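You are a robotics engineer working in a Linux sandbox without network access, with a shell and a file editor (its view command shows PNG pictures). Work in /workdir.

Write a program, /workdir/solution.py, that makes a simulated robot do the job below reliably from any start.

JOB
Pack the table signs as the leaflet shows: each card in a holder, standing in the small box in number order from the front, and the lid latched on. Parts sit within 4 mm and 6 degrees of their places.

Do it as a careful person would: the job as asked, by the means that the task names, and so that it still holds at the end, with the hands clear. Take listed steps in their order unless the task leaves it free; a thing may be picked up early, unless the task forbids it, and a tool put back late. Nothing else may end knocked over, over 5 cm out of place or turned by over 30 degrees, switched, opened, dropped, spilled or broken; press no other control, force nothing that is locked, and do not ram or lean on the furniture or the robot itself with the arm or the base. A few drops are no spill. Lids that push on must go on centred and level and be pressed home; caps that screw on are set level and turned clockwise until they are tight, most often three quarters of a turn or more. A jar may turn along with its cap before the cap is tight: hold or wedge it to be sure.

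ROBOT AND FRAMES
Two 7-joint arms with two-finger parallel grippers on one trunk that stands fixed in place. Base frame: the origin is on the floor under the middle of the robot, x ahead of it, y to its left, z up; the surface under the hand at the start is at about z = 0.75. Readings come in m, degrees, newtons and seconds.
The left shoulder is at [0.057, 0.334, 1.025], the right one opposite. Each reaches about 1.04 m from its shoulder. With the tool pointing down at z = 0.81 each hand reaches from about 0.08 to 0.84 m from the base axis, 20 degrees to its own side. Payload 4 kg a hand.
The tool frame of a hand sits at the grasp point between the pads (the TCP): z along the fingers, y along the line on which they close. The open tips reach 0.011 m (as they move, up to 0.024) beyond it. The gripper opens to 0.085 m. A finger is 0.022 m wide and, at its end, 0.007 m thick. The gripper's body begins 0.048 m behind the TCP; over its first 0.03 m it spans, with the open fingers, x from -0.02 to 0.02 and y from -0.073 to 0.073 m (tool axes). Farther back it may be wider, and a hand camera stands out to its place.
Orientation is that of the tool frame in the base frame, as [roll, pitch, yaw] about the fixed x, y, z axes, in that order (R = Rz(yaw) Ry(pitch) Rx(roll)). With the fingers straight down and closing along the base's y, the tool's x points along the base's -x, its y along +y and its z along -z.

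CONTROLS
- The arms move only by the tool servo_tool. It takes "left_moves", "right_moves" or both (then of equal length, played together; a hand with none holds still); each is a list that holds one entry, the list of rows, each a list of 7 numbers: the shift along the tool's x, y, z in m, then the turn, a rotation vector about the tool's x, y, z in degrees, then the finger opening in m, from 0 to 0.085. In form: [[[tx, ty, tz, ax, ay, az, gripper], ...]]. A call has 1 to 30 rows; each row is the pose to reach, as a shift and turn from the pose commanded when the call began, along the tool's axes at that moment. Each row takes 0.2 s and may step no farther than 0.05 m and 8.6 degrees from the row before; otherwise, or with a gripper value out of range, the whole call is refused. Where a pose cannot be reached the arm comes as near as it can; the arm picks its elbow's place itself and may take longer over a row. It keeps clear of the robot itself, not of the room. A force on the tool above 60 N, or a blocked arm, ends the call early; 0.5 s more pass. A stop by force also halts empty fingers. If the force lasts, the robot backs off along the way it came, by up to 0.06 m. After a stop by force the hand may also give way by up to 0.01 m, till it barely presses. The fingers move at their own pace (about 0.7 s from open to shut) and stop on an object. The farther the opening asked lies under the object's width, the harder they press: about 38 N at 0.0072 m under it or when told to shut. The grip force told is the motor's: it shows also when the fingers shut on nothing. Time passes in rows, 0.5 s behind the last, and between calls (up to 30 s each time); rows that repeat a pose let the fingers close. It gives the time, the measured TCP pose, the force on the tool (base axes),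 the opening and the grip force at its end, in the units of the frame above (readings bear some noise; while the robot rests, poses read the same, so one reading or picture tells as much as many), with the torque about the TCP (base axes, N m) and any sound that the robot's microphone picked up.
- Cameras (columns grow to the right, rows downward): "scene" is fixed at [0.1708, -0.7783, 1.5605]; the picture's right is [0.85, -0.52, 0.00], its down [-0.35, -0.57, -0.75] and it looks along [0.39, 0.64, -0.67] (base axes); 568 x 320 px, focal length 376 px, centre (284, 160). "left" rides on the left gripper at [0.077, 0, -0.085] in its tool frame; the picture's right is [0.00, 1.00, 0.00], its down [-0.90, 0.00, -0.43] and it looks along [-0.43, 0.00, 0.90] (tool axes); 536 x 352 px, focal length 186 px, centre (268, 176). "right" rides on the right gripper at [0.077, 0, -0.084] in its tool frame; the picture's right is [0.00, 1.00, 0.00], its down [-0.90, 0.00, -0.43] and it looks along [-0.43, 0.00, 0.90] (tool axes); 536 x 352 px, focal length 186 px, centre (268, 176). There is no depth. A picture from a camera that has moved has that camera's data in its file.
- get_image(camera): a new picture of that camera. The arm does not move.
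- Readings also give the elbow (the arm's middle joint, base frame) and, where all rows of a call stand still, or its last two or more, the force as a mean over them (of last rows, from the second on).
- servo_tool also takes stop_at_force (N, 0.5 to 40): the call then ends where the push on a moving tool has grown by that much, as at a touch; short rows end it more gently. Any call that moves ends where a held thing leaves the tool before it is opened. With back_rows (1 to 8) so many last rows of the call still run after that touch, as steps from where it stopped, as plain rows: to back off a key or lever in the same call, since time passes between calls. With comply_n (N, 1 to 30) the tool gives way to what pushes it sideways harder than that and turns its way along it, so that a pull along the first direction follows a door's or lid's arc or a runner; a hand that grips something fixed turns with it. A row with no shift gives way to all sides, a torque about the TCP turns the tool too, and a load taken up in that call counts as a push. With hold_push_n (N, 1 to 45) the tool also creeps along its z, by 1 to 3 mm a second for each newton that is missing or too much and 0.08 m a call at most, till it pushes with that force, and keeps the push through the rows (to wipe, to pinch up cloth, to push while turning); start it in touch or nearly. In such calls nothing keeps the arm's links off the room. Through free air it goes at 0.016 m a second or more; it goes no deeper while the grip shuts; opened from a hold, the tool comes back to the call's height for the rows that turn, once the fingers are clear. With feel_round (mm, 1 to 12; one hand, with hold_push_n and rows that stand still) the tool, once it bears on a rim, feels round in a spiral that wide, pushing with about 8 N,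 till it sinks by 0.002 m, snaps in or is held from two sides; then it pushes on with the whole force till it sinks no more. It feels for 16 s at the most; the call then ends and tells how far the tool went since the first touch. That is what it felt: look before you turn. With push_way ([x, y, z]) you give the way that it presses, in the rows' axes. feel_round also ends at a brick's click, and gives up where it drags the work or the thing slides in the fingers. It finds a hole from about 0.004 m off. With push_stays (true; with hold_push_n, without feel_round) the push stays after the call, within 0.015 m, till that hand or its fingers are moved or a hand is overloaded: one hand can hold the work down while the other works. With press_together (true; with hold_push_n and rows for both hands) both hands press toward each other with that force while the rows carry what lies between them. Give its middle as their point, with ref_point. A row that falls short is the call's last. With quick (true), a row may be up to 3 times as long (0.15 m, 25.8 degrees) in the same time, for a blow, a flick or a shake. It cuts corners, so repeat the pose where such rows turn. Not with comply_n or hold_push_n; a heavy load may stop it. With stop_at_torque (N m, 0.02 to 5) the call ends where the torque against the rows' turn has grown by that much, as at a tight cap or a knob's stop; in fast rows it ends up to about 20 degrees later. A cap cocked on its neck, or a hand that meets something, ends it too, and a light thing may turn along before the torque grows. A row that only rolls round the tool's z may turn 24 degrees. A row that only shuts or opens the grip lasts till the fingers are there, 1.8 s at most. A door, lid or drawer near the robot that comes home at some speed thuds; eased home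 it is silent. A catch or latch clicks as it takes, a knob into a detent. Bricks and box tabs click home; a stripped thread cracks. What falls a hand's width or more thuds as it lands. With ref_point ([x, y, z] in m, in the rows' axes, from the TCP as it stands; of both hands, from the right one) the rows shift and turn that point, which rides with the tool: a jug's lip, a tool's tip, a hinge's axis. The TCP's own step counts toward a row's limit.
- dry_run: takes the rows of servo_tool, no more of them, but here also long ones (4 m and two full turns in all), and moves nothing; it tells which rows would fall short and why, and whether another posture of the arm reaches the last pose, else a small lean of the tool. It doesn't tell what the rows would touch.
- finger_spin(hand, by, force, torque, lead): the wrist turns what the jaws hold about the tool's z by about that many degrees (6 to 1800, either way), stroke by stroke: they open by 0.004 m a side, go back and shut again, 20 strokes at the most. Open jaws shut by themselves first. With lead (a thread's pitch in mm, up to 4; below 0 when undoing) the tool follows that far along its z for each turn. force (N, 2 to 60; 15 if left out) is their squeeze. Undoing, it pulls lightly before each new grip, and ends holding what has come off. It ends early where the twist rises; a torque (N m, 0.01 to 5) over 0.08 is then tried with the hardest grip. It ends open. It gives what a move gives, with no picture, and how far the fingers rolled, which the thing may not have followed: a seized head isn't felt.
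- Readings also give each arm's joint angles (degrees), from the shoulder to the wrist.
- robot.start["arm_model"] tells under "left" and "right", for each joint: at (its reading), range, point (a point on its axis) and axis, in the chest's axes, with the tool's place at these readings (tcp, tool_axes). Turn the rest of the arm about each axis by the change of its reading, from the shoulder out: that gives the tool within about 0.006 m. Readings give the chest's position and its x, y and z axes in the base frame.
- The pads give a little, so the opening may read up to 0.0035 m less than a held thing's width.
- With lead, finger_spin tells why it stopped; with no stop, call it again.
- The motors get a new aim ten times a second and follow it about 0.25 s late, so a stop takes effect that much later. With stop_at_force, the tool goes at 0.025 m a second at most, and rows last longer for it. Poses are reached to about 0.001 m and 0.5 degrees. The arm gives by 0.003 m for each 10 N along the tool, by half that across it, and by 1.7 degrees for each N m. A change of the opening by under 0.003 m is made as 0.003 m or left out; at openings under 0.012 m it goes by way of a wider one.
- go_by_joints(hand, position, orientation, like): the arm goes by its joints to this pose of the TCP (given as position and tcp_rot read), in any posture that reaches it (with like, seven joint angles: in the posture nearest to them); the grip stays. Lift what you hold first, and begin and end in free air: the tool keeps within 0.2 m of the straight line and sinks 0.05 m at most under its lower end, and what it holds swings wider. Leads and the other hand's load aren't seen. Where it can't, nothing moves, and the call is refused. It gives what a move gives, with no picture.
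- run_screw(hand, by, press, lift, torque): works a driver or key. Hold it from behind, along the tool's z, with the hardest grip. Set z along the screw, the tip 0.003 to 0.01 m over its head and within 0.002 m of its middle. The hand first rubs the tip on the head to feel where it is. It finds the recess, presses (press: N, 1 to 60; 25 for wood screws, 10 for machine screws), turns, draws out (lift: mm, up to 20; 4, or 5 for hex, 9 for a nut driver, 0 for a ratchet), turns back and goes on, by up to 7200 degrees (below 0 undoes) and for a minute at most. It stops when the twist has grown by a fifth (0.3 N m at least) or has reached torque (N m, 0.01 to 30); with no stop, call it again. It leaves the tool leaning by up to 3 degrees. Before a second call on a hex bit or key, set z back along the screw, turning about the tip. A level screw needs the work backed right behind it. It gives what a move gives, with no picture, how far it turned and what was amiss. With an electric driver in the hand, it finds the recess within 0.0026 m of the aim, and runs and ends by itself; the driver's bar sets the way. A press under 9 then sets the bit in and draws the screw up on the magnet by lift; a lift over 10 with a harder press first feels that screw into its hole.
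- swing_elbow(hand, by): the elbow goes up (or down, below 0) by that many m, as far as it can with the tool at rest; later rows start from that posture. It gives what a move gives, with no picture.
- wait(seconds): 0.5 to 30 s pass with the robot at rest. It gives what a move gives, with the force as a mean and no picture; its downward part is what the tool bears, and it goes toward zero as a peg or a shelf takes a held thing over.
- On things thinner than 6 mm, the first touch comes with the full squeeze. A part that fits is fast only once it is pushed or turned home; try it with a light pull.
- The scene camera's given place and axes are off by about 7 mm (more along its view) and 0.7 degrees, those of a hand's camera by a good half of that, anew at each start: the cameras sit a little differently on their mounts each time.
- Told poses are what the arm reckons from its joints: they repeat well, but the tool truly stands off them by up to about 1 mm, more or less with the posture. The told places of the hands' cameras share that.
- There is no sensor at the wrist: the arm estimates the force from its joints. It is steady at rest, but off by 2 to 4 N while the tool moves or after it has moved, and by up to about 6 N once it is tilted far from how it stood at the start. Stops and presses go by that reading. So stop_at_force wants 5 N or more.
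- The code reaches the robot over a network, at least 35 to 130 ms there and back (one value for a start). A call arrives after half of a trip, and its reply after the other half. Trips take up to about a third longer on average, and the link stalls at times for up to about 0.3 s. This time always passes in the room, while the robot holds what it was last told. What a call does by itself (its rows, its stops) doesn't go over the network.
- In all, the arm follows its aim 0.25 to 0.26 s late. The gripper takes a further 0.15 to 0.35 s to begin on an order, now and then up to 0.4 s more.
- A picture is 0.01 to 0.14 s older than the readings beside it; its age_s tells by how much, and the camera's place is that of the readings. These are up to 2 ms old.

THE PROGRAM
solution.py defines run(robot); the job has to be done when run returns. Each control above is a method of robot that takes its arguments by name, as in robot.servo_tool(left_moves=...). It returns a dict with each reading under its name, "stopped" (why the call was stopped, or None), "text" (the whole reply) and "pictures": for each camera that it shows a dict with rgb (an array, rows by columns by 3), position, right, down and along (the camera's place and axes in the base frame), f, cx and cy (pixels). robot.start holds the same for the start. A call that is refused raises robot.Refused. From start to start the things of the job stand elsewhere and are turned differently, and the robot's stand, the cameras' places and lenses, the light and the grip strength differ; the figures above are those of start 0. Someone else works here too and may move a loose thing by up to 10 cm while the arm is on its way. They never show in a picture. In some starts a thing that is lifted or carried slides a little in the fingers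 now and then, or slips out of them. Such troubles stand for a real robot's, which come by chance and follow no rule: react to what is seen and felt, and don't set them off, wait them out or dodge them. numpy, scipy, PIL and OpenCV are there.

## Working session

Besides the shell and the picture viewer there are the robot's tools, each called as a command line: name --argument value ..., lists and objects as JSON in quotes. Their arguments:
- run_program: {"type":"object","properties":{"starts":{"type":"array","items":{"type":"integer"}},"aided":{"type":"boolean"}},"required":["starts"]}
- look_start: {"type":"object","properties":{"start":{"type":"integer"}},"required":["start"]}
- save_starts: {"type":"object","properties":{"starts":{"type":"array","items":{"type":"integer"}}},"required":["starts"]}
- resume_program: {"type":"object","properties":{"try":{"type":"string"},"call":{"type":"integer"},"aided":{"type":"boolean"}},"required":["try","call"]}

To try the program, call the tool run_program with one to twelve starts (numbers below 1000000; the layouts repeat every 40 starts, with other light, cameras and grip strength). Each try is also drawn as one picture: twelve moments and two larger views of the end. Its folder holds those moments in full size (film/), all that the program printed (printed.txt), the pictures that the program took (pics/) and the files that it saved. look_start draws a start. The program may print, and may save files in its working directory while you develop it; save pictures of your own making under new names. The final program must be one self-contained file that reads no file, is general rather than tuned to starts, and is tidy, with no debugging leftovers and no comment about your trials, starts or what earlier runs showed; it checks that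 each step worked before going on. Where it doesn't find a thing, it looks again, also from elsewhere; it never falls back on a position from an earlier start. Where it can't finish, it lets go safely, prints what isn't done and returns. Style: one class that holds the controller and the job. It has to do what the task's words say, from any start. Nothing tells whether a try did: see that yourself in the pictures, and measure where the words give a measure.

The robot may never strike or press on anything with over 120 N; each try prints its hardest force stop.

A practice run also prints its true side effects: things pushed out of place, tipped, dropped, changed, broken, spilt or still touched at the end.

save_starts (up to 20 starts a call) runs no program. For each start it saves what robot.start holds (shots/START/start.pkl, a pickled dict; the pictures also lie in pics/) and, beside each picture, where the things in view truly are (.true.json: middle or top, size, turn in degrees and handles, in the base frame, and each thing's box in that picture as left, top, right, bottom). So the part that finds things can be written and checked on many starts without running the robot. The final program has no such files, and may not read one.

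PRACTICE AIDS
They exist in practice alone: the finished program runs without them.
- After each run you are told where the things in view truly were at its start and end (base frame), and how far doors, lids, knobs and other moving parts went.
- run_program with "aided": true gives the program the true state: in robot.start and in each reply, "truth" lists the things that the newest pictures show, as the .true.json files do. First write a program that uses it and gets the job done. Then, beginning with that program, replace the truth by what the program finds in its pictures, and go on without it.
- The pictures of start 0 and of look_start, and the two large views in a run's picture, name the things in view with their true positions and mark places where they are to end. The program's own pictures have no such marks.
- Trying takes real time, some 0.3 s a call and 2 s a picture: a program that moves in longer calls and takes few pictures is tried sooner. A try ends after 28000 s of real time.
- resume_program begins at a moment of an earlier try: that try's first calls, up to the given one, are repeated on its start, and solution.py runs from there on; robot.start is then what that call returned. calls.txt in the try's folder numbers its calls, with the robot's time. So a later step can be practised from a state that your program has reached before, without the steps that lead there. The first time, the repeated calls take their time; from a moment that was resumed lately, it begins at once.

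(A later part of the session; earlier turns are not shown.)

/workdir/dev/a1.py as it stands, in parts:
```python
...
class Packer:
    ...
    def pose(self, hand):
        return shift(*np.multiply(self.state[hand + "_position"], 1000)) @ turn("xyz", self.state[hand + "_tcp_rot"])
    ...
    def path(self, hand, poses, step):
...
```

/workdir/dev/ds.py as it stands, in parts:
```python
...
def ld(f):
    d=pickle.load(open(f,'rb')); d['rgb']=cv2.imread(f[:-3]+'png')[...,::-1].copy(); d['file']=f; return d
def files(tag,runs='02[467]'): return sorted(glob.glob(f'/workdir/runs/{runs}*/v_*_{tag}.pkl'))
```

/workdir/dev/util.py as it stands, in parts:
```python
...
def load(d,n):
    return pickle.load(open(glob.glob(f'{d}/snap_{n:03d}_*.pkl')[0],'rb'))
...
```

```bash
cd /workdir; cat dev/ds.py; cat dev/util.py; cat dev/fing.py; cat mont.py; cat up.py; ls runs/027_start40 | head -100 | tr '\n' ' '
```

```text
import glob,pickle,cv2,numpy as np,sys,os
from scipy.spatial.transform import Rotation
np.set_printoptions(precision=1,suppress=True,linewidth=170)
inv=np.linalg.inv
def ld(f):
    d=pickle.load(open(f,'rb')); d['rgb']=cv2.imread(f[:-3]+'png')[...,::-1].copy(); d['file']=f; return d
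def files(tag,runs='02[467]'): return sorted(glob.glob(f'/workdir/runs/{runs}*/v_*_{tag}.pkl'))
import numpy as np, cv2, pickle, glob
from scipy.spatial.transform import Rotation as Rot
def load(d,n):
    return pickle.load(open(glob.glob(f'{d}/snap_{n:03d}_*.pkl')[0],'rb'))
def toolpose(st,h):
    return np.array(st[h+'_position'],float),Rot.from_euler('xyz',st[h+'_tcp_rot'],degrees=True).as_matrix()
def campose(pic):
    return np.array(pic['position']),np.array([pic['right'],pic['down'],pic['along']]).T
F=186.2;PP=np.array([267.5,175.5])
_cal={}
def calib(D,h):
    import fing,os
    if (D,h) not in _cal:
        M=pickle.load(open('/workdir/dev/fing.pkl','rb'))[0]
        g=cv2.cvtColor(cv2.imread(f'{D}/pics/000_{h}.png'),cv2.COLOR_BGR2GRAY).astype(float)
        x=fing.fit(g,M,None,(5,3,2,2))[0]
        _cal[D,h]=fing.cam(x)
    return _cal[D,h]
class V:
    def __init__(s,D,n):
        d=load(D,n);s.d=d;s.rgb=d['pic']['rgb'];c,C=campose(d['pic'])
        s.h=min(('left','right'),key=lambda h:np.linalg.norm(toolpose(d['state'],h)[0]-c))
        s.p,s.R=toolpose(d['state'],s.h);ch,Ch=calib(D,s.h)
        s.c=s.p+s.R@ch;s.C=s.R@Ch
    def proj(s,P):
        q=(np.asarray(P)-s.c)@s.C;return PP+F*q[...,:2]/q[...,2:]
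    def ray(s,uv): return s.C@np.r_[(np.array(uv)-PP)/F,1]
    def plane(s,o,ex,ey,xr,yr,ppm,grid=10,gain=1):
        X,Y=np.meshgrid(xr[0]+(np.arange((xr[1]-xr[0])*ppm)+.5)/ppm,yr[0]+(np.arange((yr[1]-yr[0])*ppm)+.5)/ppm)
        uv=s.proj(np.array(o)+X[...,None]*np.array(ex)/1000+Y[...,None]*np.array(ey)/1000).astype(np.float32)
        im=cv2.remap(np.ascontiguousarray(s.rgb[...,::-1]),uv[...,0],uv[...,1],cv2.INTER_CUBIC)
        im=np.clip(im*float(gain),0,255).astype(np.uint8)
        if grid:
            xs=[x for x in range(xr[0],xr[1]) if x%grid==0];ys=[y for y in range(yr[0],yr[1]) if y%grid==0]
            for x in xs:
                for y in ys: cv2.circle(im,(int((x-xr[0])*ppm),int((y-yr[0])*ppm)),1,(0,0,255),-1)
                cv2.putText(im,str(x),(int((x-xr[0])*ppm)-10,12),0,0.35,(0,255,255),1)
            for y in ys: cv2.putText(im,str(y),(2,int((y-yr[0])*ppm)+4),0,0.35,(0,255,255),1)
        return im
def tile(ims,cols,out):
    h=max(i.shape[0] for i in ims); w=max(i.shape[1] for i in ims)
    R=-(-len(ims)//cols)
    M=np.zeros((R*h,cols*w,3),np.uint8)
    for k,i in enumerate(ims): M[k//cols*h:k//cols*h+i.shape[0],k%cols*w:k%cols*w+i.shape[1]]=i
    cv2.imwrite(out,M)
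from util import *
from scipy.optimize import least_squares
from scipy.ndimage import map_coordinates, gaussian_filter1d
import scipy.sparse as sp
np.set_printoptions(precision=3,suppress=True,linewidth=170)
F=186.2;PP=np.array([267.5,175.5])
C0=Rot.from_euler('xyz',[-25.5,0,90],degrees=True).as_matrix();c0=np.array([0.0768,0,-0.0846])
def cam(x): return c0+x[:3]/1000, C0@Rot.from_rotvec(x[3:6],degrees=True).as_matrix()
def proj(x,P):
    c,C=cam(x);q=(P-c)@C;return PP+F*q[...,:2]/q[...,2:]
xref=np.array([6.3,-0.07,-3.75-0.4,0.26,-0.14,0.08])
def back(px,ax,val):
    uv=np.array([(px[0]+.5)/3.5-.5,(px[1]+.5)/3.5-.5+190]);c,C=cam(xref);d=C@np.r_[(uv-PP)/F,1]
    return c+d*(val-c[ax])/d[ax]
# light side is to the left when walking a->b in the picture (y down)
segs=[((679,86),(704,86),0,0.0097),((712,98),(722,150),1,-0.04265),((718,183),(659,335),1,-0.04265),
((549,238),(615,136),0,0.007),((420,306),(470,294),0,0.007),((130,544),(310,322),0,0.012),((456,467),(416,556),0,-0.012),
((522,555),(500,450),0,0.0167),((632,360),(692,495),0,0.0167),((803,425),(868,425),2,-0.049),((885,429),(924,442),0,0.0097),((795,443),(797,429),0,0.0104)]
M0=np.array([[back(a,ax,v),back(b,ax,v)] for a,b,ax,v in segs])

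NS=8
T=(np.arange(NS)+.5)/NS
def both(M): return np.concatenate([M,M[:,::-1]*[1,-1,1]])
def measure(g,x,M,reach):
    A=both(M);P=A[:,None,0]+T[None,:,None]*(A[:,None,1]-A[:,None,0])
    uv=proj(x,P);e=proj(x,A);d=e[:,1]-e[:,0];L=np.linalg.norm(d,axis=1);d/=L[:,None];n=np.c_[d[:,1],-d[:,0]]
    s=np.arange(-reach-2,reach+2.01,0.25)
    pr=0
    for k in (-1/3,0,1/3):
        Q=uv[:,:,None]+(d*L[:,None]*k/NS)[:,None,None]+s[:,None]*n[:,None,None]
        pr=pr+map_coordinates(g,[Q[...,1],Q[...,0]],order=1,mode='nearest')/3
    gr=gaussian_filter1d(pr,2.5,axis=-1,order=1)*4
    ins=(Q[...,1].max(-1)<351)
    lo=pr[...,np.clip(np.arange(len(s))-8,0,None)]
    sc=gr/(np.maximum(lo,15)+10);sc[...,:8]=0;sc[...,-8:]=0
    k=sc.argmax(-1)
    i,j=np.indices(k.shape)
    for _ in range(4):
        k=np.clip(k,2,len(s)-3);k=k+(gr[i,j,k+1]>gr[i,j,k])-(gr[i,j,k-1]>gr[i,j,k]).astype(int)
    a,b,c=gr[i,j,k-1],gr[i,j,k],gr[i,j,k+1]
    off=s[k]+0.25*np.clip(0.5*(a-c)/np.minimum(a-2*b+c,-1e-6),-1,1)
    ok=ins&(b>8)
    return uv+off[...,None]*n[:,None],ok
def resid(x,M,obs):
    e=proj(x,both(M));d=e[:,1]-e[:,0];d/=np.linalg.norm(d,axis=1)[:,None];n=np.c_[d[:,1],-d[:,0]]
    return ((obs-e[:,None,0])*n[:,None]).sum(-1)-x[6]
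def coarse(g,M):
    L=cv2.GaussianBlur(np.log(np.minimum(g,110)+15),(0,0),2.0);gy,gx=np.gradient(L)
    A=both(M);T3=np.array([.15,.5,.85]);P=A[:,None,0]+T3[None,:,None]*(A[:,None,1]-A[:,None,0])
    e=proj(np.zeros(7),A);d=e[:,1]-e[:,0];d/=np.linalg.norm(d,axis=1)[:,None];n=np.c_[d[:,1],-d[:,0]]
    a=np.arange(-13,13.1,1.0);Gd=np.stack(np.meshgrid(a,a,a),-1).reshape(-1,3)
    uv=proj(np.zeros(7),P[None]-Gd[:,None,None]/1000)
    u=np.clip(np.rint(uv[...,0]).astype(int),0,535);v=np.clip(np.rint(uv[...,1]).astype(int),0,351)
    sc=((gx[v,u]*n[:,0,None]+gy[v,u]*n[:,1,None])*(uv[...,1]<351)).sum((1,2))
    return np.r_[Gd[sc.argmax()],0,0,0,0]
def fit(g,M,x=None,reaches=(22,10,4,2)):
    x=coarse(g,M) if x is None else x
    for r in reaches:
        obs,ok=measure(g,x,M,r)
        x=least_squares(lambda x:np.r_[resid(x,M,obs)[ok],x/[4,4,4,.5,.5,.5,.3]*0.02*r],x,loss='cauchy',f_scale=0.1*r).x
    return x,obs,ok
if __name__=='__main__':
    G=[cv2.cvtColor(load('../runs/005_start0',16)['pic']['rgb'],cv2.COLOR_RGB2GRAY).astype(float)]
    for k in range(40):
        d=pickle.load(open(f'../shots/{k}/start.pkl','rb'))
        G+=[cv2.cvtColor(d['pictures'][h]['rgb'],cv2.COLOR_RGB2GRAY).astype(float) for h in('left','right')]
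    M=M0.copy();X=[None]*len(G);X[0]=np.r_[xref,0]
    for it in range(3):
        O=[fit(g,M,X[i],(5,3,2) if it==0 and i else (4,2)) for i,g in enumerate(G)]
        X=np.array([o[0] for o in O]);N=len(G)
        rms=np.array([np.median(np.abs(resid(o[0],M,o[1])[o[2]])) for o in O]);print('med',np.sort(rms)[[0,N//2,-5,-3,-2,-1]])
        def res(v):
            Mm=M0+v[7*N:].reshape(M0.shape)/1000;Xs=v[:7*N].reshape(N,7)
            r=[(resid(Xs[i],Mm,O[i][1])*O[i][2]).ravel() for i in range(N)]
            dM=v[7*N:].reshape(M0.shape)
            ex=np.r_[(Xs[0,:6]-xref)*[3,3,3,20,3,3]*.3,(Mm[1:3,:,1].ravel()+0.04265)*1000*3,dM.ravel()*0.01]
            return np.r_[np.concatenate(r),(Xs/[4,4,4,.4,.4,.4,.2]*0.1).ravel(),ex]
        v=np.r_[X.ravel(),((M-M0)*1000).ravel()];n1=len(M0)*2*NS
        S=sp.lil_matrix((len(res(v)),len(v)),dtype=int)
        for i in range(N):
            S[i*n1:(i+1)*n1,7*i:7*i+7]=1;S[N*n1+7*i:N*n1+7*i+7,7*i:7*i+7]=1
        S[:N*n1,7*N:]=1;S[N*n1+7*N:,7*N:]=1;S[N*n1+7*N:,:7]=1
        from scipy.optimize._numdiff import approx_derivative,group_columns
        S=S.tocsr();gr=group_columns(S)
        for k in range(8):
            r=res(v);J=approx_derivative(res,v,method='2-point',sparsity=(S,gr))
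            w=np.ones(len(r));w[:N*n1]=1/(1+(r[:N*n1]/0.2)**2)
            H=(J.T@sp.diags(w)@J).toarray();v=v-np.linalg.solve(H+1e-6*np.eye(len(v)),J.T@(w*r))
        X=v[:7*N].reshape(N,7);M=M0+v[7*N:].reshape(M0.shape)/1000
        print(X[:3],'\nmean L',X[1::2].mean(0),'R',X[2::2].mean(0),'sd',X.std(0))
    print(M.reshape(-1,6)*1000)
    R=np.array([np.where(O[i][2],resid(X[i],M,O[i][1]),np.nan) for i in range(N)])
    print(np.nanmedian(np.abs(R),axis=(0,2)))
    print(np.abs(X).max(0))
    pickle.dump((M,X),open('fing.pkl','wb'))
import cv2,numpy as np,sys
# mont.py out cols scale files...
out,cols,s=sys.argv[1],int(sys.argv[2]),float(sys.argv[3])
ims=[]
for f in sys.argv[4:]:
    im=cv2.imread(f); im=cv2.resize(im,None,fx=s,fy=s,interpolation=cv2.INTER_CUBIC if s>1 else cv2.INTER_AREA)
    cv2.putText(im,'/'.join(f.split('/')[-3:])[-40:],(4,14),0,0.45,(0,255,255),1); ims.append(im)
h=max(i.shape[0] for i in ims); w=max(i.shape[1] for i in ims)
R=-(-len(ims)//cols)
M=np.zeros((R*h,cols*w,3),np.uint8)
for k,i in enumerate(ims): M[k//cols*h:k//cols*h+i.shape[0],k%cols*w:k%cols*w+i.shape[1]]=i
cv2.imwrite(out,M)
import sys,cv2
# usage: up.py in out scale [x0 y0 x1 y1]
a=sys.argv
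im=cv2.imread(a[1])
if len(a)>4:
    x0,y0,x1,y1=map(int,a[4:8]); im=im[y0:y1,x0:x1]
s=float(a[3])
cv2.imwrite(a[2],cv2.resize(im,None,fx=s,fy=s,interpolation=cv2.INTER_CUBIC))
calls.txt film film.png pics printed.txt solution.py v_000_left.png v_000_right.png v_001_survey.pkl v_001_survey.png v_002_survey.pkl v_002_survey.png v_003_box.pkl v_003_box.png v_004_holder.pkl v_004_holder.png v_005_around.pkl v_005_around.png v_006_held.pkl v_006_held.png v_007_over.pkl v_007_over.png v_008_low.pkl v_008_low.png v_009_placed.pkl v_009_placed.png v_010_holder.pkl v_010_holder.png v_011_around.pkl v_011_around.png v_012_held.pkl v_012_held.png v_013_over.pkl v_013_over.png v_014_low.pkl v_014_low.png v_015_placed.pkl v_015_placed.png v_016_holder.pkl v_016_holder.png v_017_around.pkl v_017_around.png v_018_held.pkl v_018_held.png v_019_over.pkl v_019_over.png v_020_low.pkl v_020_low.png v_021_placed.pkl v_021_placed.png v_022_holder.pkl v_022_holder.png v_023_around.pkl v_023_around.png v_024_held.pkl v_024_held.png v_025_over.pkl v_025_over.png v_026_low.pkl v_026_low.png v_027_placed.pkl v_027_placed.png v_028_full.pkl v_028_full.png v_029_rack.pkl v_029_rack.png v_030_near.pkl v_030_near.png v_031_own.pkl v_031_own.png v_032_card.pkl v_032_card.png v_033_own.pkl v_033_own.png v_034_cardover.pkl v_034_cardover.png v_035_cardlow.pkl v_035_cardlow.png v_036_carded.pkl v_036_carded.png v_037_rack.pkl v_037_rack.png v_038_near.pkl v_038_near.png v_039_own.pkl v_039_own.png v_040_card.pkl v_040_card.png v_041_own.pkl v_041_own.png v_042_cardover.pkl v_042_cardover.png v_043_cardlow.pkl v_043_cardlow.png v_044_carded.pkl v_044_carded.png v_045_rack.pkl v_045_rack.png v_046_near.pkl v_046_near.png 
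```

```bash
cd /workdir; D=runs/027_start40; python mont.py v/m1.png 3 1 $D/v_001*.png $D/v_002*.png $D/v_003*.png $D/v_010*.png $D/v_011*.png $D/v_012*.png $D/v_013*.png $D/v_014*.png $D/v_015*.png $D/v_028*.png $D/v_029*.png $D/v_030*.png; python - <<'E'
import sys; sys.path.insert(0,'dev')
from ds import *
d=ld(files('survey')[0]); print(d['file']); print({k:v for k,v in d['pic'].items()})
for t in d['truth']: print(t)
E
```

```text
/workdir/runs/024_start22/v_001_survey.pkl
{'position': array([0.5, 0.2, 1.2]), 'right': array([ 0., -1., -0.]), 'down': array([-1. , -0. , -0.2]), 'along': array([ 0.2,  0. , -1. ]), 'f': 186.2, 'cx': 268.0, 'cy': 176.0, 'age_s': 0.029}
{'name': 'small clear box', 'centre': [0.699, -0.247, 0.797], 'size': [0.222, 0.208, 0.095], 'yaw': -91.0, 'tilt': 0, 'foot_top_z': [0.75, 0.845]}
{'name': 'lid with the black handle', 'centre': [0.662, -0.536, 0.769], 'size': [0.206, 0.218, 0.038], 'yaw': 20.0, 'tilt': 0, 'foot_top_z': [0.75, 0.788]}
{'name': 'acrylic sign holder', 'centre': [0.551, 0.027, 0.781], 'size': [0.148, 0.036, 0.062], 'yaw': -98.0, 'tilt': 0, 'foot_top_z': [0.75, 0.812]}
{'name': 'red table card', 'centre': [0.727, 0.172, 0.791], 'size': [0.14, 0.002, 0.07], 'yaw': -20.0, 'tilt': 3, 'foot_top_z': [0.756, 0.826]}
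{'name': 'acrylic sign holder', 'centre': [0.651, -0.04, 0.781], 'size': [0.148, 0.036, 0.062], 'yaw': 94.0, 'tilt': 0, 'foot_top_z': [0.75, 0.812]}
{'name': 'yellow table card', 'centre': [0.707, 0.116, 0.791], 'size': [0.14, 0.002, 0.07], 'yaw': -20.0, 'tilt': 3, 'foot_top_z': [0.756, 0.826]}
{'name': 'acrylic sign holder', 'centre': [0.728, -0.038, 0.781], 'size': [0.148, 0.036, 0.062], 'yaw': 90.0, 'tilt': 0, 'foot_top_z': [0.75, 0.812]}
{'name': 'green table card', 'centre': [0.737, 0.2, 0.791], 'size': [0.14, 0.002, 0.07], 'yaw': -20.0, 'tilt': 3, 'foot_top_z': [0.756, 0.826]}
{'name': 'acrylic sign holder', 'centre': [0.884, -0.118, 0.781], 'size': [0.148, 0.036, 0.062], 'yaw': -95.0, 'tilt': 0, 'foot_top_z': [0.75, 0.812]}
{'name': 'blue table card', 'centre': [0.716, 0.14, 0.791], 'size': [0.14, 0.002, 0.07], 'yaw': -20.0, 'tilt': 3, 'foot_top_z': [0.756, 0.826]}
{'name': 'marker pack', 'centre': [0.615, 0.285, 0.759], 'size': [0.135, 0.05, 0.019], 'yaw': -3.0, 'tilt': 0, 'foot_top_z': [0.75, 0.769]}
{'name': 'left latch of the small box', 'centre': [0.702, -0.134, 0.81], 'handles': [[0.702, -0.136, 0.798]], 'moves': 'turns', 'axis': [-1.0, 0.02, 0.0], 'pivot': [0.702, -0.14, 0.824], 'now': 158.0, 'shut_open': [0.0, 158.0]}
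{'name': 'right latch of the small box', 'centre': [0.696, -0.361, 0.81], 'handles': [[0.696, -0.359, 0.798]], 'moves': 'turns', 'axis': [1.0, -0.02, 0.0], 'pivot': [0.697, -0.355, 0.824], 'now': 158.0, 'shut_open': [0.0, 158.0]}
{'name': 'brown kit box left front ear', 'centre': [0.567, 0.441, 0.751], 'handles': [[0.578, 0.418, 0.751]], 'moves': 'turns', 'axis': [-1.0, 0.0, 0.0], 'pivot': [0.566, 0.47, 0.751], 'now': -0.0, 'shut_open': [90.0, 0.0]}
{'name': 'card rack', 'centre': [0.721, 0.156, 0.76], 'size': [0.122, 0.114, 0.02], 'yaw': -20.0, 'tilt': 0, 'foot_top_z': [0.75, 0.77]}
```

View /workdir/v/m1.png

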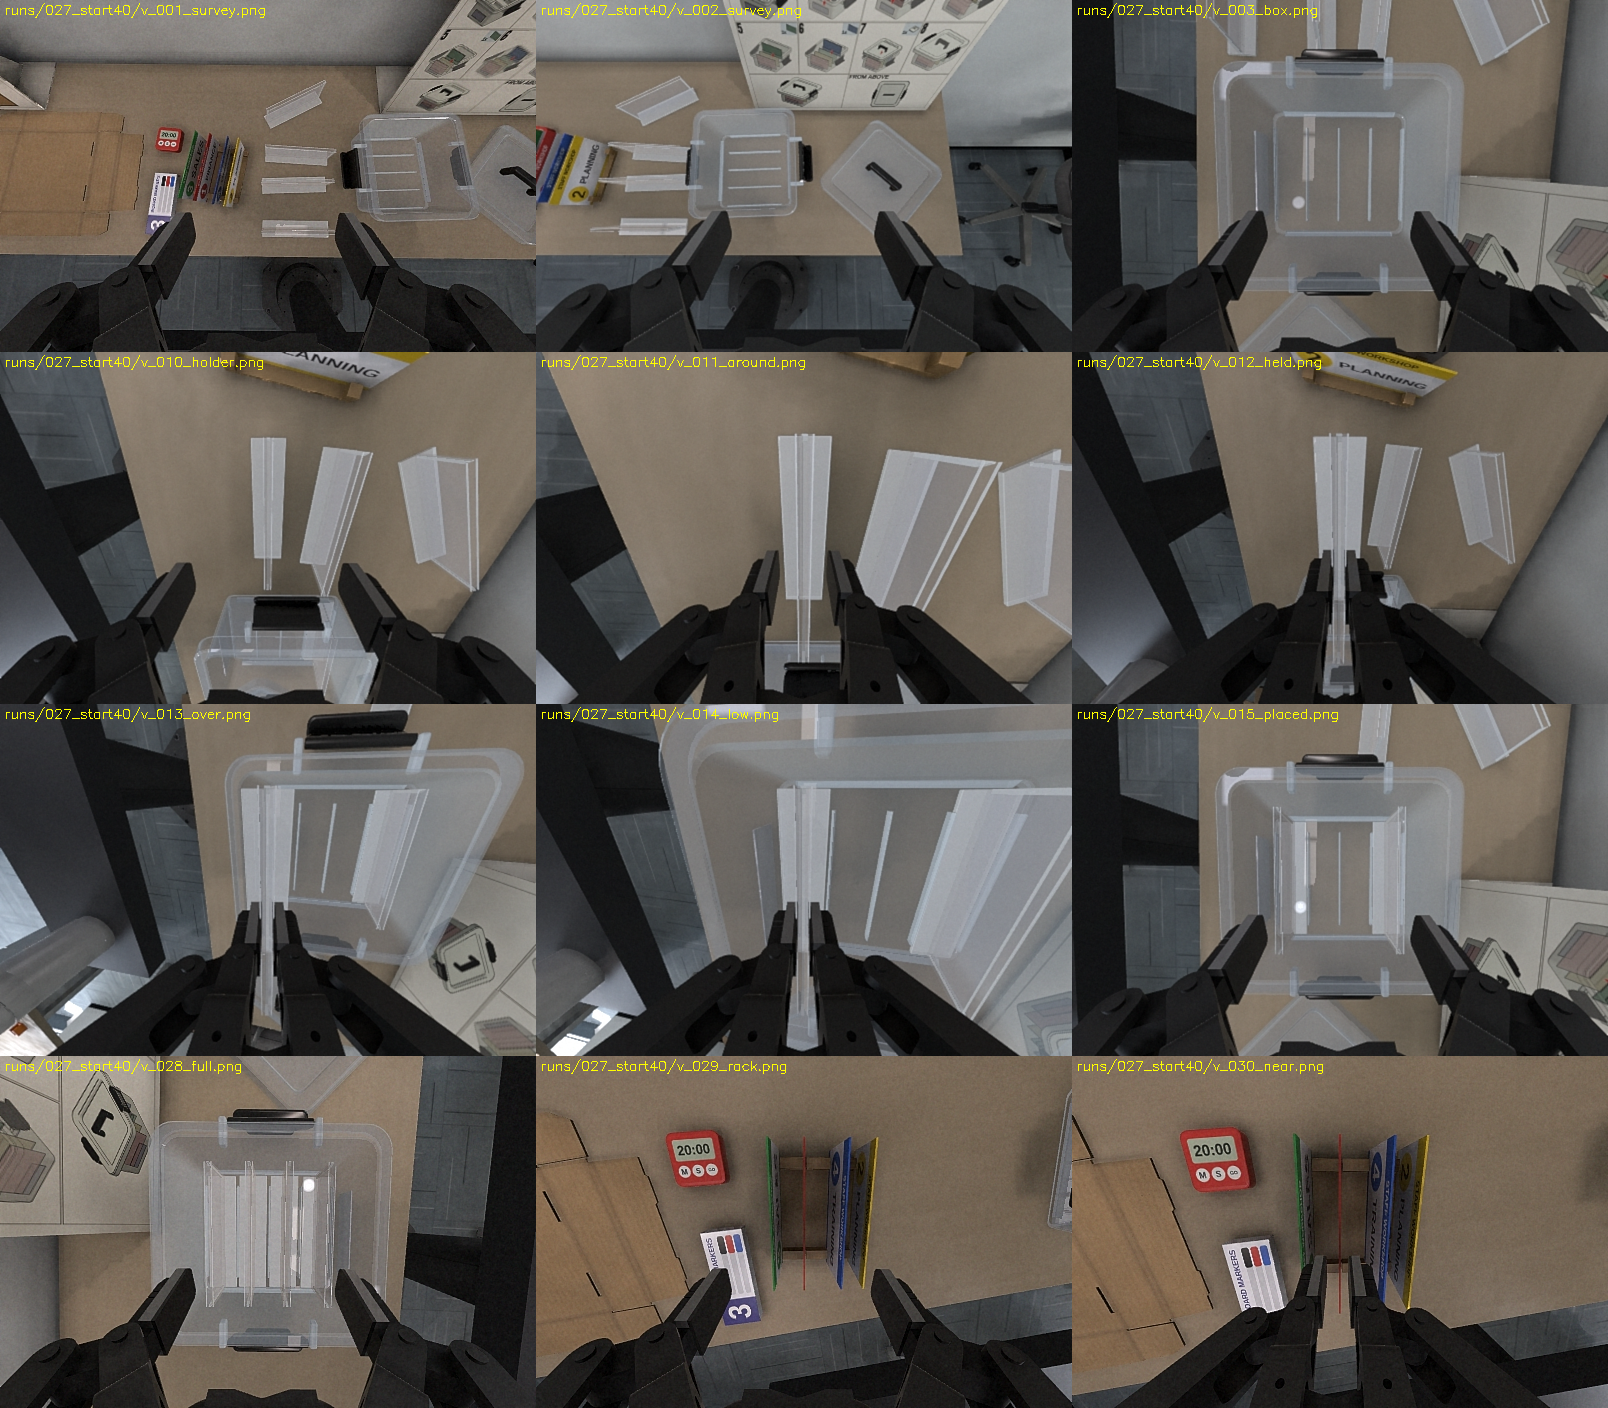

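```bash
cd /workdir; D=runs/027_start40; ls $D | grep png | tail -28 | tr '\n' ' '; python mont.py v/m1.png 3 1 $D/v_031*.png $D/v_032*.png $D/v_042*.png $D/v_043*.png $D/v_044*.png $D/v_06[1-2]*.png $D/v_06[5-9]*.png $D/v_07[0-1]*.png $D/v_07[3]*.png
```

```text
v_047_own.png v_048_card.png v_049_own.png v_050_cardover.png v_051_cardlow.png v_052_carded.png v_053_rack.png v_054_near.png v_055_own.png v_056_card.png v_057_own.png v_058_cardover.png v_059_cardlow.png v_060_carded.png v_061_latch.png v_062_raised.png v_063_latch.png v_064_raised.png v_065_prelid.png v_066_lid.png v_067_lidheld.png v_068_lidover.png v_069_liddown.png v_070_lidded.png v_071_latchlid.png v_072_latchlid.png v_073_shut.png v_074_shut.png 
```

View /workdir/v/m1.png

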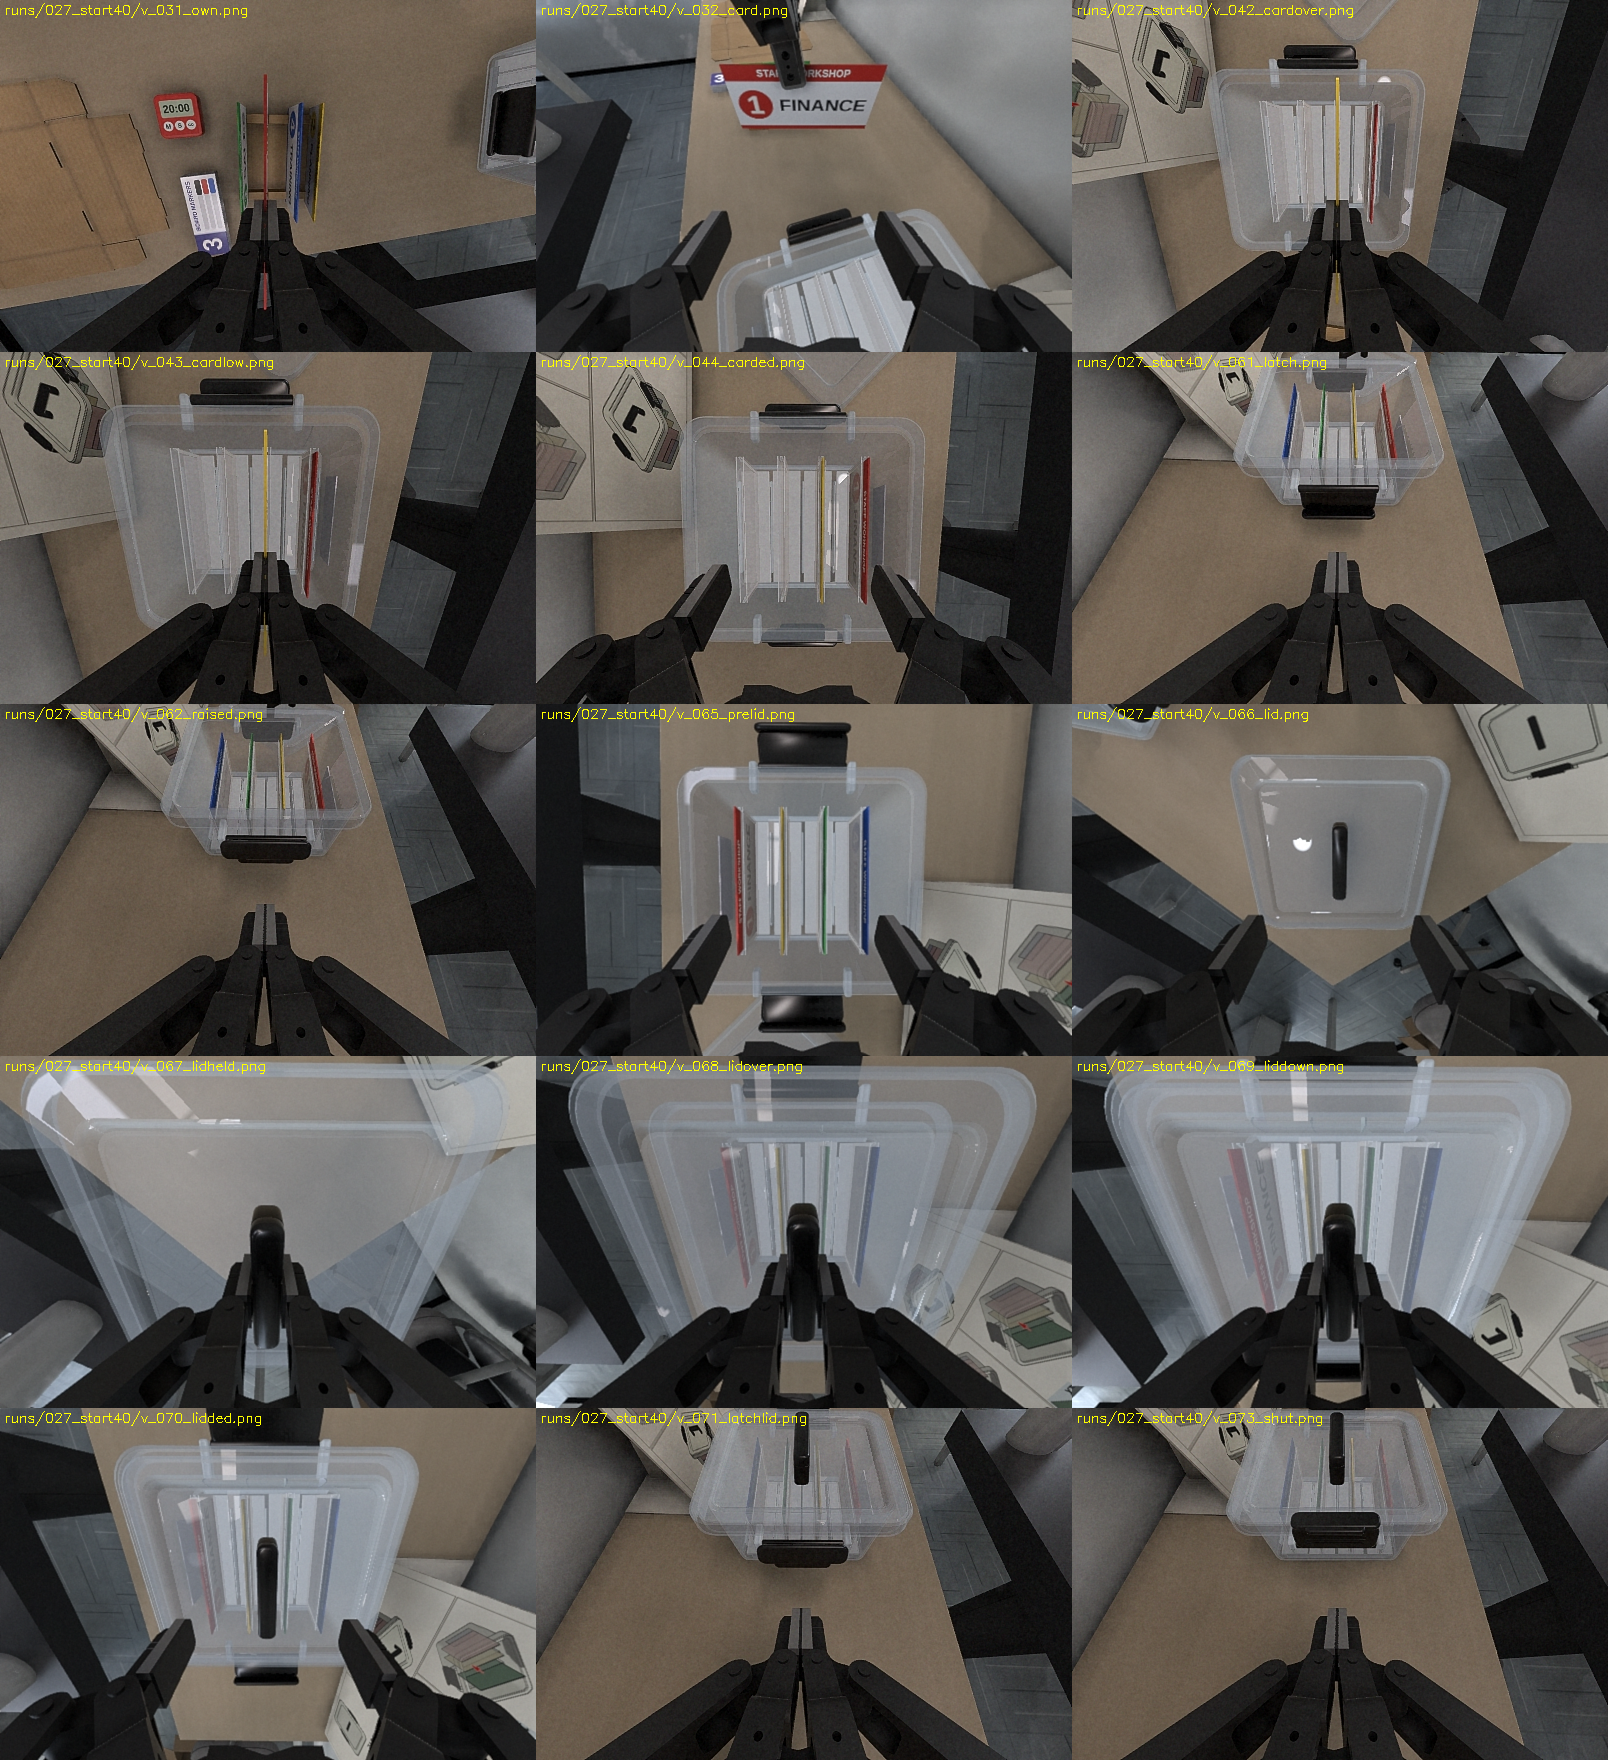

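```bash
mkdir -p /workdir/p && cd /workdir/p && cat > data.py <<'E'
import glob,pickle,cv2,numpy as np,sys,os
sys.path.insert(0,'/workdir/dev')
from scipy.spatial.transform import Rotation
np.set_printoptions(precision=1,suppress=True,linewidth=170)
inv=np.linalg.inv
def shift(x=0.0, y=0.0, z=0.0):
    m = np.eye(4); m[:3, 3] = x, y, z
    return m
def turn(axis, degrees):
    m = np.eye(4); m[:3, :3] = Rotation.from_euler(axis, degrees, degrees=True).as_matrix()
    return m
def frame(x, y, z, yaw): return shift(x, y, z) @ turn("z", yaw)
def yaw_of(pose): return np.degrees(np.arctan2(pose[1, 0], pose[0, 0]))
def facing(pose, heading):
    return pose if np.cos(np.radians(yaw_of(pose) - heading)) >= 0 else pose @ turn("z", 180)
try: CAL=pickle.load(open('/workdir/p/cal.pkl','rb'))
except Exception: CAL={}
def cal(D,h):
    if (D,h) not in CAL:
        import fing
        M=pickle.load(open('/workdir/dev/fing.pkl','rb'))[0]
        f=f'{D}/v_000_{h}.png'
        if not os.path.exists(f): f=f'{D}/pics/000_{h}.png'
        g=cv2.cvtColor(cv2.imread(f),cv2.COLOR_BGR2GRAY).astype(float)
        x=fing.fit(g,M,None,(5,3,2,2))[0]; c,C=fing.cam(x)
        X=np.eye(4);X[:3,:3]=C;X[:3,3]=c*1000
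        CAL[D,h]=X; pickle.dump(CAL,open('/workdir/p/cal.pkl','wb'))
    return CAL[D,h]
def ld(f):
    d=pickle.load(open(f,'rb')); d['rgb']=cv2.imread(f[:-3]+'png')[...,::-1].copy(); d['file']=f
    d['run']=os.path.dirname(f); d['mount']=cal(d['run'],d['hand']); d['tool']=d['poses'][d['hand']]; d['cam']=d['tool']@d['mount']; d['gap']=d['gaps'][d['hand']]
    d['name']='/'.join(f.split('/')[-2:])[:-4]
    return d
def files(tag,runs='02[467]'): return sorted(glob.glob(f'/workdir/runs/{runs}*/v_*_{tag}.pkl'))
def as_frame(t): return frame(t["centre"][0] * 1000, t["centre"][1] * 1000, t["foot_top_z"][0] * 1000, t["yaw"])
def true(d,name): return [t for t in d['truth'] if name in t['name']]
def true_box(d):
    t=[t for t in d['truth'] if t['name']=='small clear box']
    return as_frame(t[0])@turn('z',90) if t else None
F=186.2;PP=np.array([267.5,175.5])
def proj(cam,P):
    q=(np.asarray(P,float)-cam[:3,3])@cam[:3,:3]; return PP+F*q[...,:2]/q[...,2:]
def plane(d,pose,xr,yr,ppm,img=None):
    X,Y=np.meshgrid(xr[0]+(np.arange((xr[1]-xr[0])*ppm)+.5)/ppm,yr[1]-(np.arange((yr[1]-yr[0])*ppm)+.5)/ppm)
    uv=proj(d['cam'],pose[:3,3]+X[...,None]*pose[:3,0]+Y[...,None]*pose[:3,1]).astype(np.float32)
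    return cv2.remap(np.ascontiguousarray(d['rgb'][...,::-1]) if img is None else img,uv[...,0],uv[...,1],cv2.INTER_CUBIC)
def grid(im,xr,yr,ppm,g=10):
    im=im.copy()
    for x in range(xr[0],xr[1]):
        if x%g: continue
        for y in range(yr[0],yr[1]):
            if y%g==0: cv2.circle(im,(int((x-xr[0])*ppm),int((yr[1]-y)*ppm)),1,(0,0,255),-1)
        if x%(2*g)==0: cv2.putText(im,str(x),(int((x-xr[0])*ppm)-10,12),0,0.35,(0,255,255),1)
    for y in range(yr[0],yr[1]):
        if y%(2*g)==0: cv2.putText(im,str(y),(2,int((yr[1]-y)*ppm)+4),0,0.35,(0,255,255),1)
    return im
def tile(ims,cols,out):
    h=max(i.shape[0] for i in ims); w=max(i.shape[1] for i in ims)
    R=-(-len(ims)//cols)
    M=np.zeros((R*h,cols*w,3),np.uint8)
    for k,i in enumerate(ims): M[k//cols*h:k//cols*h+i.shape[0],k%cols*w:k%cols*w+i.shape[1]]=i
    cv2.imwrite(out,M)
E
cat > t1.py <<'E'
from data import *
D=[ld(f) for f in files('box')]
print(len(D))
xr=yr=(-135,135);ims=[]
for z in (95,6):
    a=np.mean([plane(d,true_box(d)@shift(z=z),xr,yr,3).astype(float) for d in D],0)
    ims.append(grid(np.clip((a-60)*2.4,0,255).astype(np.uint8),xr,yr,3))
tile(ims,2,'../v/m1.png')
import json
zs=set()
for k in range(40):
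    for t in json.load(open(f'../shots/{k}/pics/000_scene.true.json'))['things'] if 0 else []: pass
print(open(glob.glob('../shots/3/pics/*scene.true.json')[0]).read()[:400])
E
python t1.py
```

```text
19
{"time_s": 0.0, "things": [{"name": "small clear box", "centre": [0.607, -0.134, 0.797], "size": [0.222, 0.208, 0.095], "yaw": -92.0, "tilt": 0, "foot_top_z": [0.75, 0.845], "box": [259, 134, 341, 201]}, {"name": "lid with the black handle", "centre": [0.646, -0.438, 0.769], "size": [0.206, 0.218, 0.038], "yaw": 175.0, "tilt": 0, "foot_top_z": [0.75, 0.788], "box": [311, 206, 407, 279]}, {"name": 
```

View /workdir/v/m1.png

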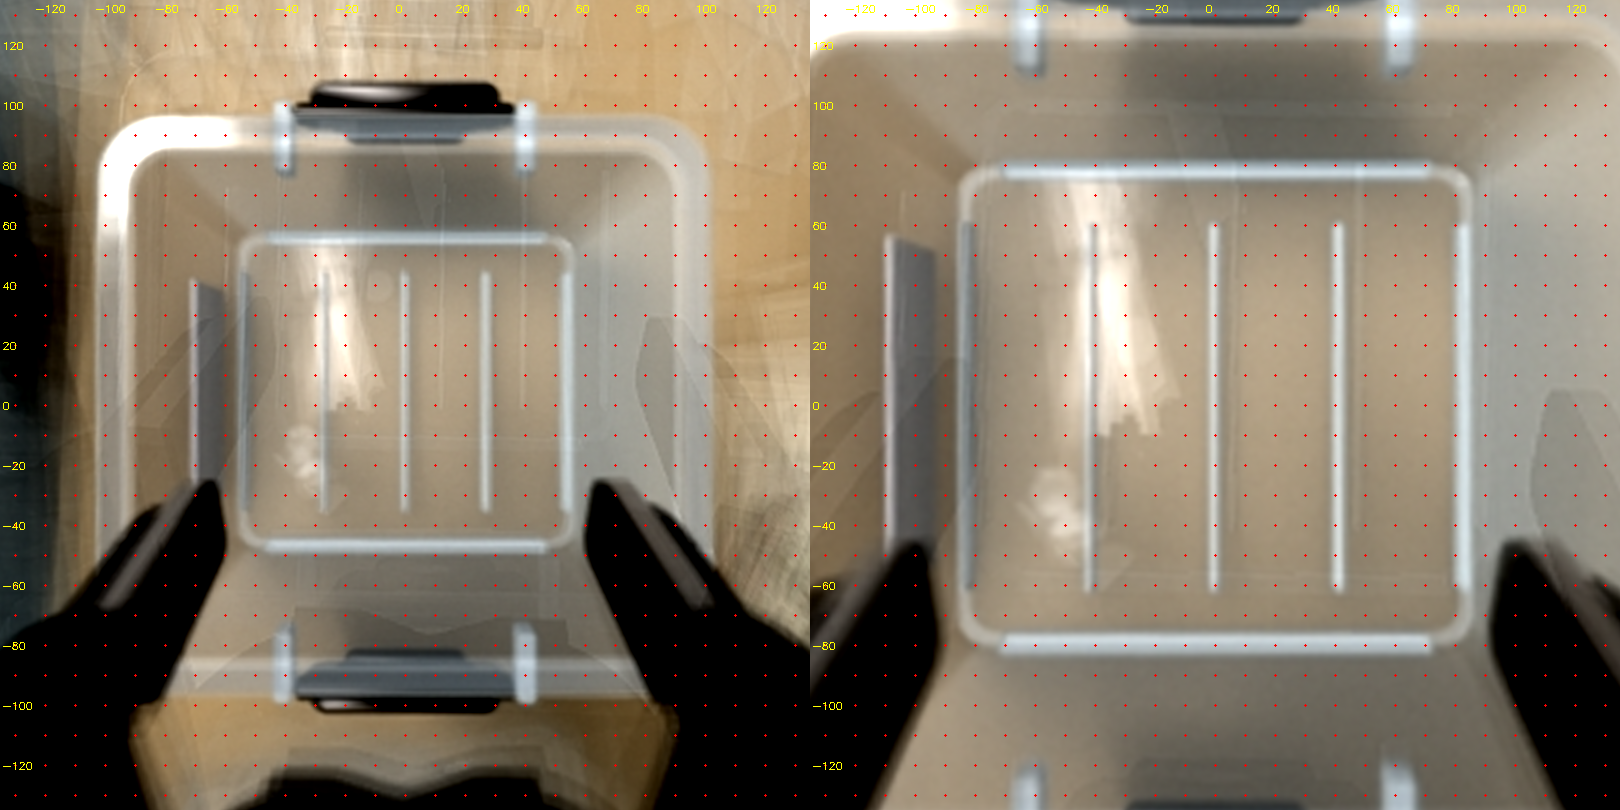

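```bash
cd /workdir/p && cat > eye.py <<'E'
from data import *
from types import SimpleNamespace
FOCAL, CENTRE = 186.2, (267.5, 175.5)
rng = np.random.default_rng(0)

def edges(*lines, mirror="", spacing=9.0):
    """Probes along straight edges. A line is start, end and the way to its lighter side."""
    probes = []
    for line in lines:
        start, end, light = np.reshape(line, (3, 3)).astype(float)
        count = max(1, round(np.linalg.norm(end - start) / spacing))
        probes += [(start + (end - start) * (k + 0.5) / count, end - start, light) for k in range(count)]
    probes = np.array(probes)
    for axis in mirror:
        probes = np.r_[probes, probes * [-1 if name == axis else 1 for name in "xyz"]]
    point, along, light = probes.transpose(1, 0, 2)
    normal = np.cross(along, light)
    normal /= np.linalg.norm(normal, axis=1, keepdims=True)
    return np.stack([np.c_[part, np.full(len(point), w)] for part, w in ((point, 1), (along, 0), (normal, 0))], 1).astype(np.float32)

def project(camera, points):
    seen = (np.asarray(points, float) - camera[:3, 3]) @ camera[:3, :3]
    return CENTRE + FOCAL * seen[..., :2] / seen[..., 2:]

def finger_mask(mount, gap, shape):
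    half = gap / 2
    tip = 24 - 13 * (half / 42.5) ** 2.7
    parts = ([(11, half, tip), (11, half + 8, tip), (8, half + 15, tip - 14), (11, half, tip - 38), (8, half + 23, tip - 42)],
             [(11, half, tip - 38), (8, half + 23, tip - 42), (12, 62 + 0.3 * half, tip - 55 - 0.6 * (42.5 - half)), (17, 8 + 0.35 * half, -56)],
             [(11, 0, -47), (11, 40, -47), (22, 40, -70), (22, 0, -70)])
    mask = np.ones(shape, np.uint8)
    for part in parts:
        for side in (1, -1):
            corners = project(mount, np.r_[part, np.multiply(part, (-1, 1, 1))] * (1, side, 1))
            cv2.fillConvexPoly(mask, cv2.convexHull(np.rint(corners).astype(np.int32)), 0)
    return cv2.erode(mask, np.ones((7, 7), np.uint8), borderValue=0).astype(np.float32)

def view_of(d):
    return SimpleNamespace(rgb=d['rgb'].astype(np.float32), camera=d['cam'], clear=finger_mask(d['mount'], d['gap'], d['rgb'].shape[:2]), fields={}, d=d)

def shade(view, kind):
    r, g, b = np.log(view.rgb + 15).transpose(2, 0, 1)
    if kind == "pale": return b
    if kind == "red": return np.maximum(r - np.maximum(g, b) - 0.3, 0)
    if kind == "yellow": return np.maximum(np.minimum(r, g) - b - 0.5 - np.maximum(r - g - 0.25, 0), 0)
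    if kind == "green": return np.maximum(g - np.maximum(r, b), 0)
    if kind == "blue": return np.maximum(b - np.maximum(r, g) - 0.1, 0)
EPS=0.012
def field(view, kind, blur):
    if (kind, blur) not in view.fields:
        gy, gx = np.gradient(cv2.GaussianBlur(shade(view, kind), (0, 0), blur))
        level = np.sqrt(cv2.GaussianBlur(gx * gx + gy * gy, (0, 0), 2 * blur + 1) + (EPS / blur) ** 2) * 1.5
        view.fields[kind, blur] = np.dstack([gx / level, gy / level, np.ones_like(gx)]) * view.clear[..., None]
    return view.fields[kind, blur]

def responses(view, model, poses, kind, blur):
    relative = (inv(view.camera) @ poses)[:, :3].astype(np.float32).transpose(1, 0, 2)
    p, t, n = (relative @ model[:, k].T for k in range(3))
    depth = np.maximum(p[2], 1)
    side = np.clip(10 * (p * n).sum(0) / np.sqrt((p * p).sum(0)), -1, 1)
    nx, ny = p[1] * t[2] - p[2] * t[1], p[2] * t[0] - p[0] * t[2]
    slope = cv2.remap(field(view, kind, blur), FOCAL * p[0] / depth + CENTRE[0], FOCAL * p[1] / depth + CENTRE[1], cv2.INTER_LINEAR)
    return (slope[..., 0] * nx + slope[..., 1] * ny) * side / (np.hypot(nx, ny) + 1e-6), slope[..., 2] * np.abs(side)

def score(views, model, poses, kind, blur):
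    return np.concatenate([sum(responses(view, model, poses[k:k + 1000], kind, blur)[0].mean(1) for view in views) for k in range(0, len(poses), 1000)])

def nudges(steps):
    poses = np.tile(np.eye(4), (len(steps), 1, 1))
    poses[:, :3, 3], poses[:, :3, :3] = steps[:, :3], Rotation.from_rotvec(steps[:, 3:], degrees=True).as_matrix()
    return poses

def refine(views, model, pose, spread, kind="pale", first=1500, prior=0.002):
    spread = np.asarray(spread, float)
    steps = rng.uniform(-1, 1, (first, 6))
    for k in range(12):
        marks = score(views, model, pose @ nudges(steps * spread), kind, 1.6 if k < 2 else 0.8) - prior * (steps ** 2).sum(1)
        best = steps[np.argsort(-marks)[:max(30 - 3 * k, 6)]]
        picks = best[rng.integers(len(best), size=(3, 250))]
        steps = np.r_[best, picks[0] + 0.6 * (picks[1] - picks[2]) * rng.random((250, 1)) + rng.normal(size=(250, 6)) * 0.15 * 0.7 ** k]
    pose = pose @ nudges(best[:1] * spread)[0]
    found, visible = np.sum([responses(view, model, pose[None], kind, 0.8) for view in views], axis=(0, 2, 3))
    return pose, found / max(visible, 0.2 * len(model))

def draw(view, model, pose, im=None, s=2, kind="pale"):
    if im is None: im = cv2.resize(view.d['rgb'][..., ::-1], None, fx=s, fy=s, interpolation=cv2.INTER_CUBIC)
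    r, w = responses(view, model, pose[None], kind, 0.8)
    uv = project(view.camera, (model[:, 0] @ pose.T)[:, :3])
    for (u, v), a, b in zip(uv, r[0], w[0]):
        if b > 0.3: cv2.circle(im, (int(((u + .5) * s - .5) * 8), int(((v + .5) * s - .5) * 8)), 10, (0, 255, 0) if a > 0.4 else (0, 255, 255) if a > 0 else (0, 0, 255), -1, shift=3)
    return im
def err(pose, truth):
    e = inv(truth) @ pose
    return np.r_[e[:3, 3], Rotation.from_matrix(e[:3, :3]).as_rotvec(degrees=True)]
E
cat > t2.py <<'E'
from eye import *
ims=[]
for f in [files(t,'027_start40')[0] for t in ('box','around','near','held','lidheld','latch')]:
    d=ld(f);v=view_of(d);im=d['rgb'][...,::-1].copy()
    im[...,2]=np.where(v.clear>0,im[...,2],np.minimum(im[...,2].astype(int)+70,255))
    ims.append(im)
tile(ims,3,'../v/m1.png')
E
python t2.py
```

```text
(no output)
```

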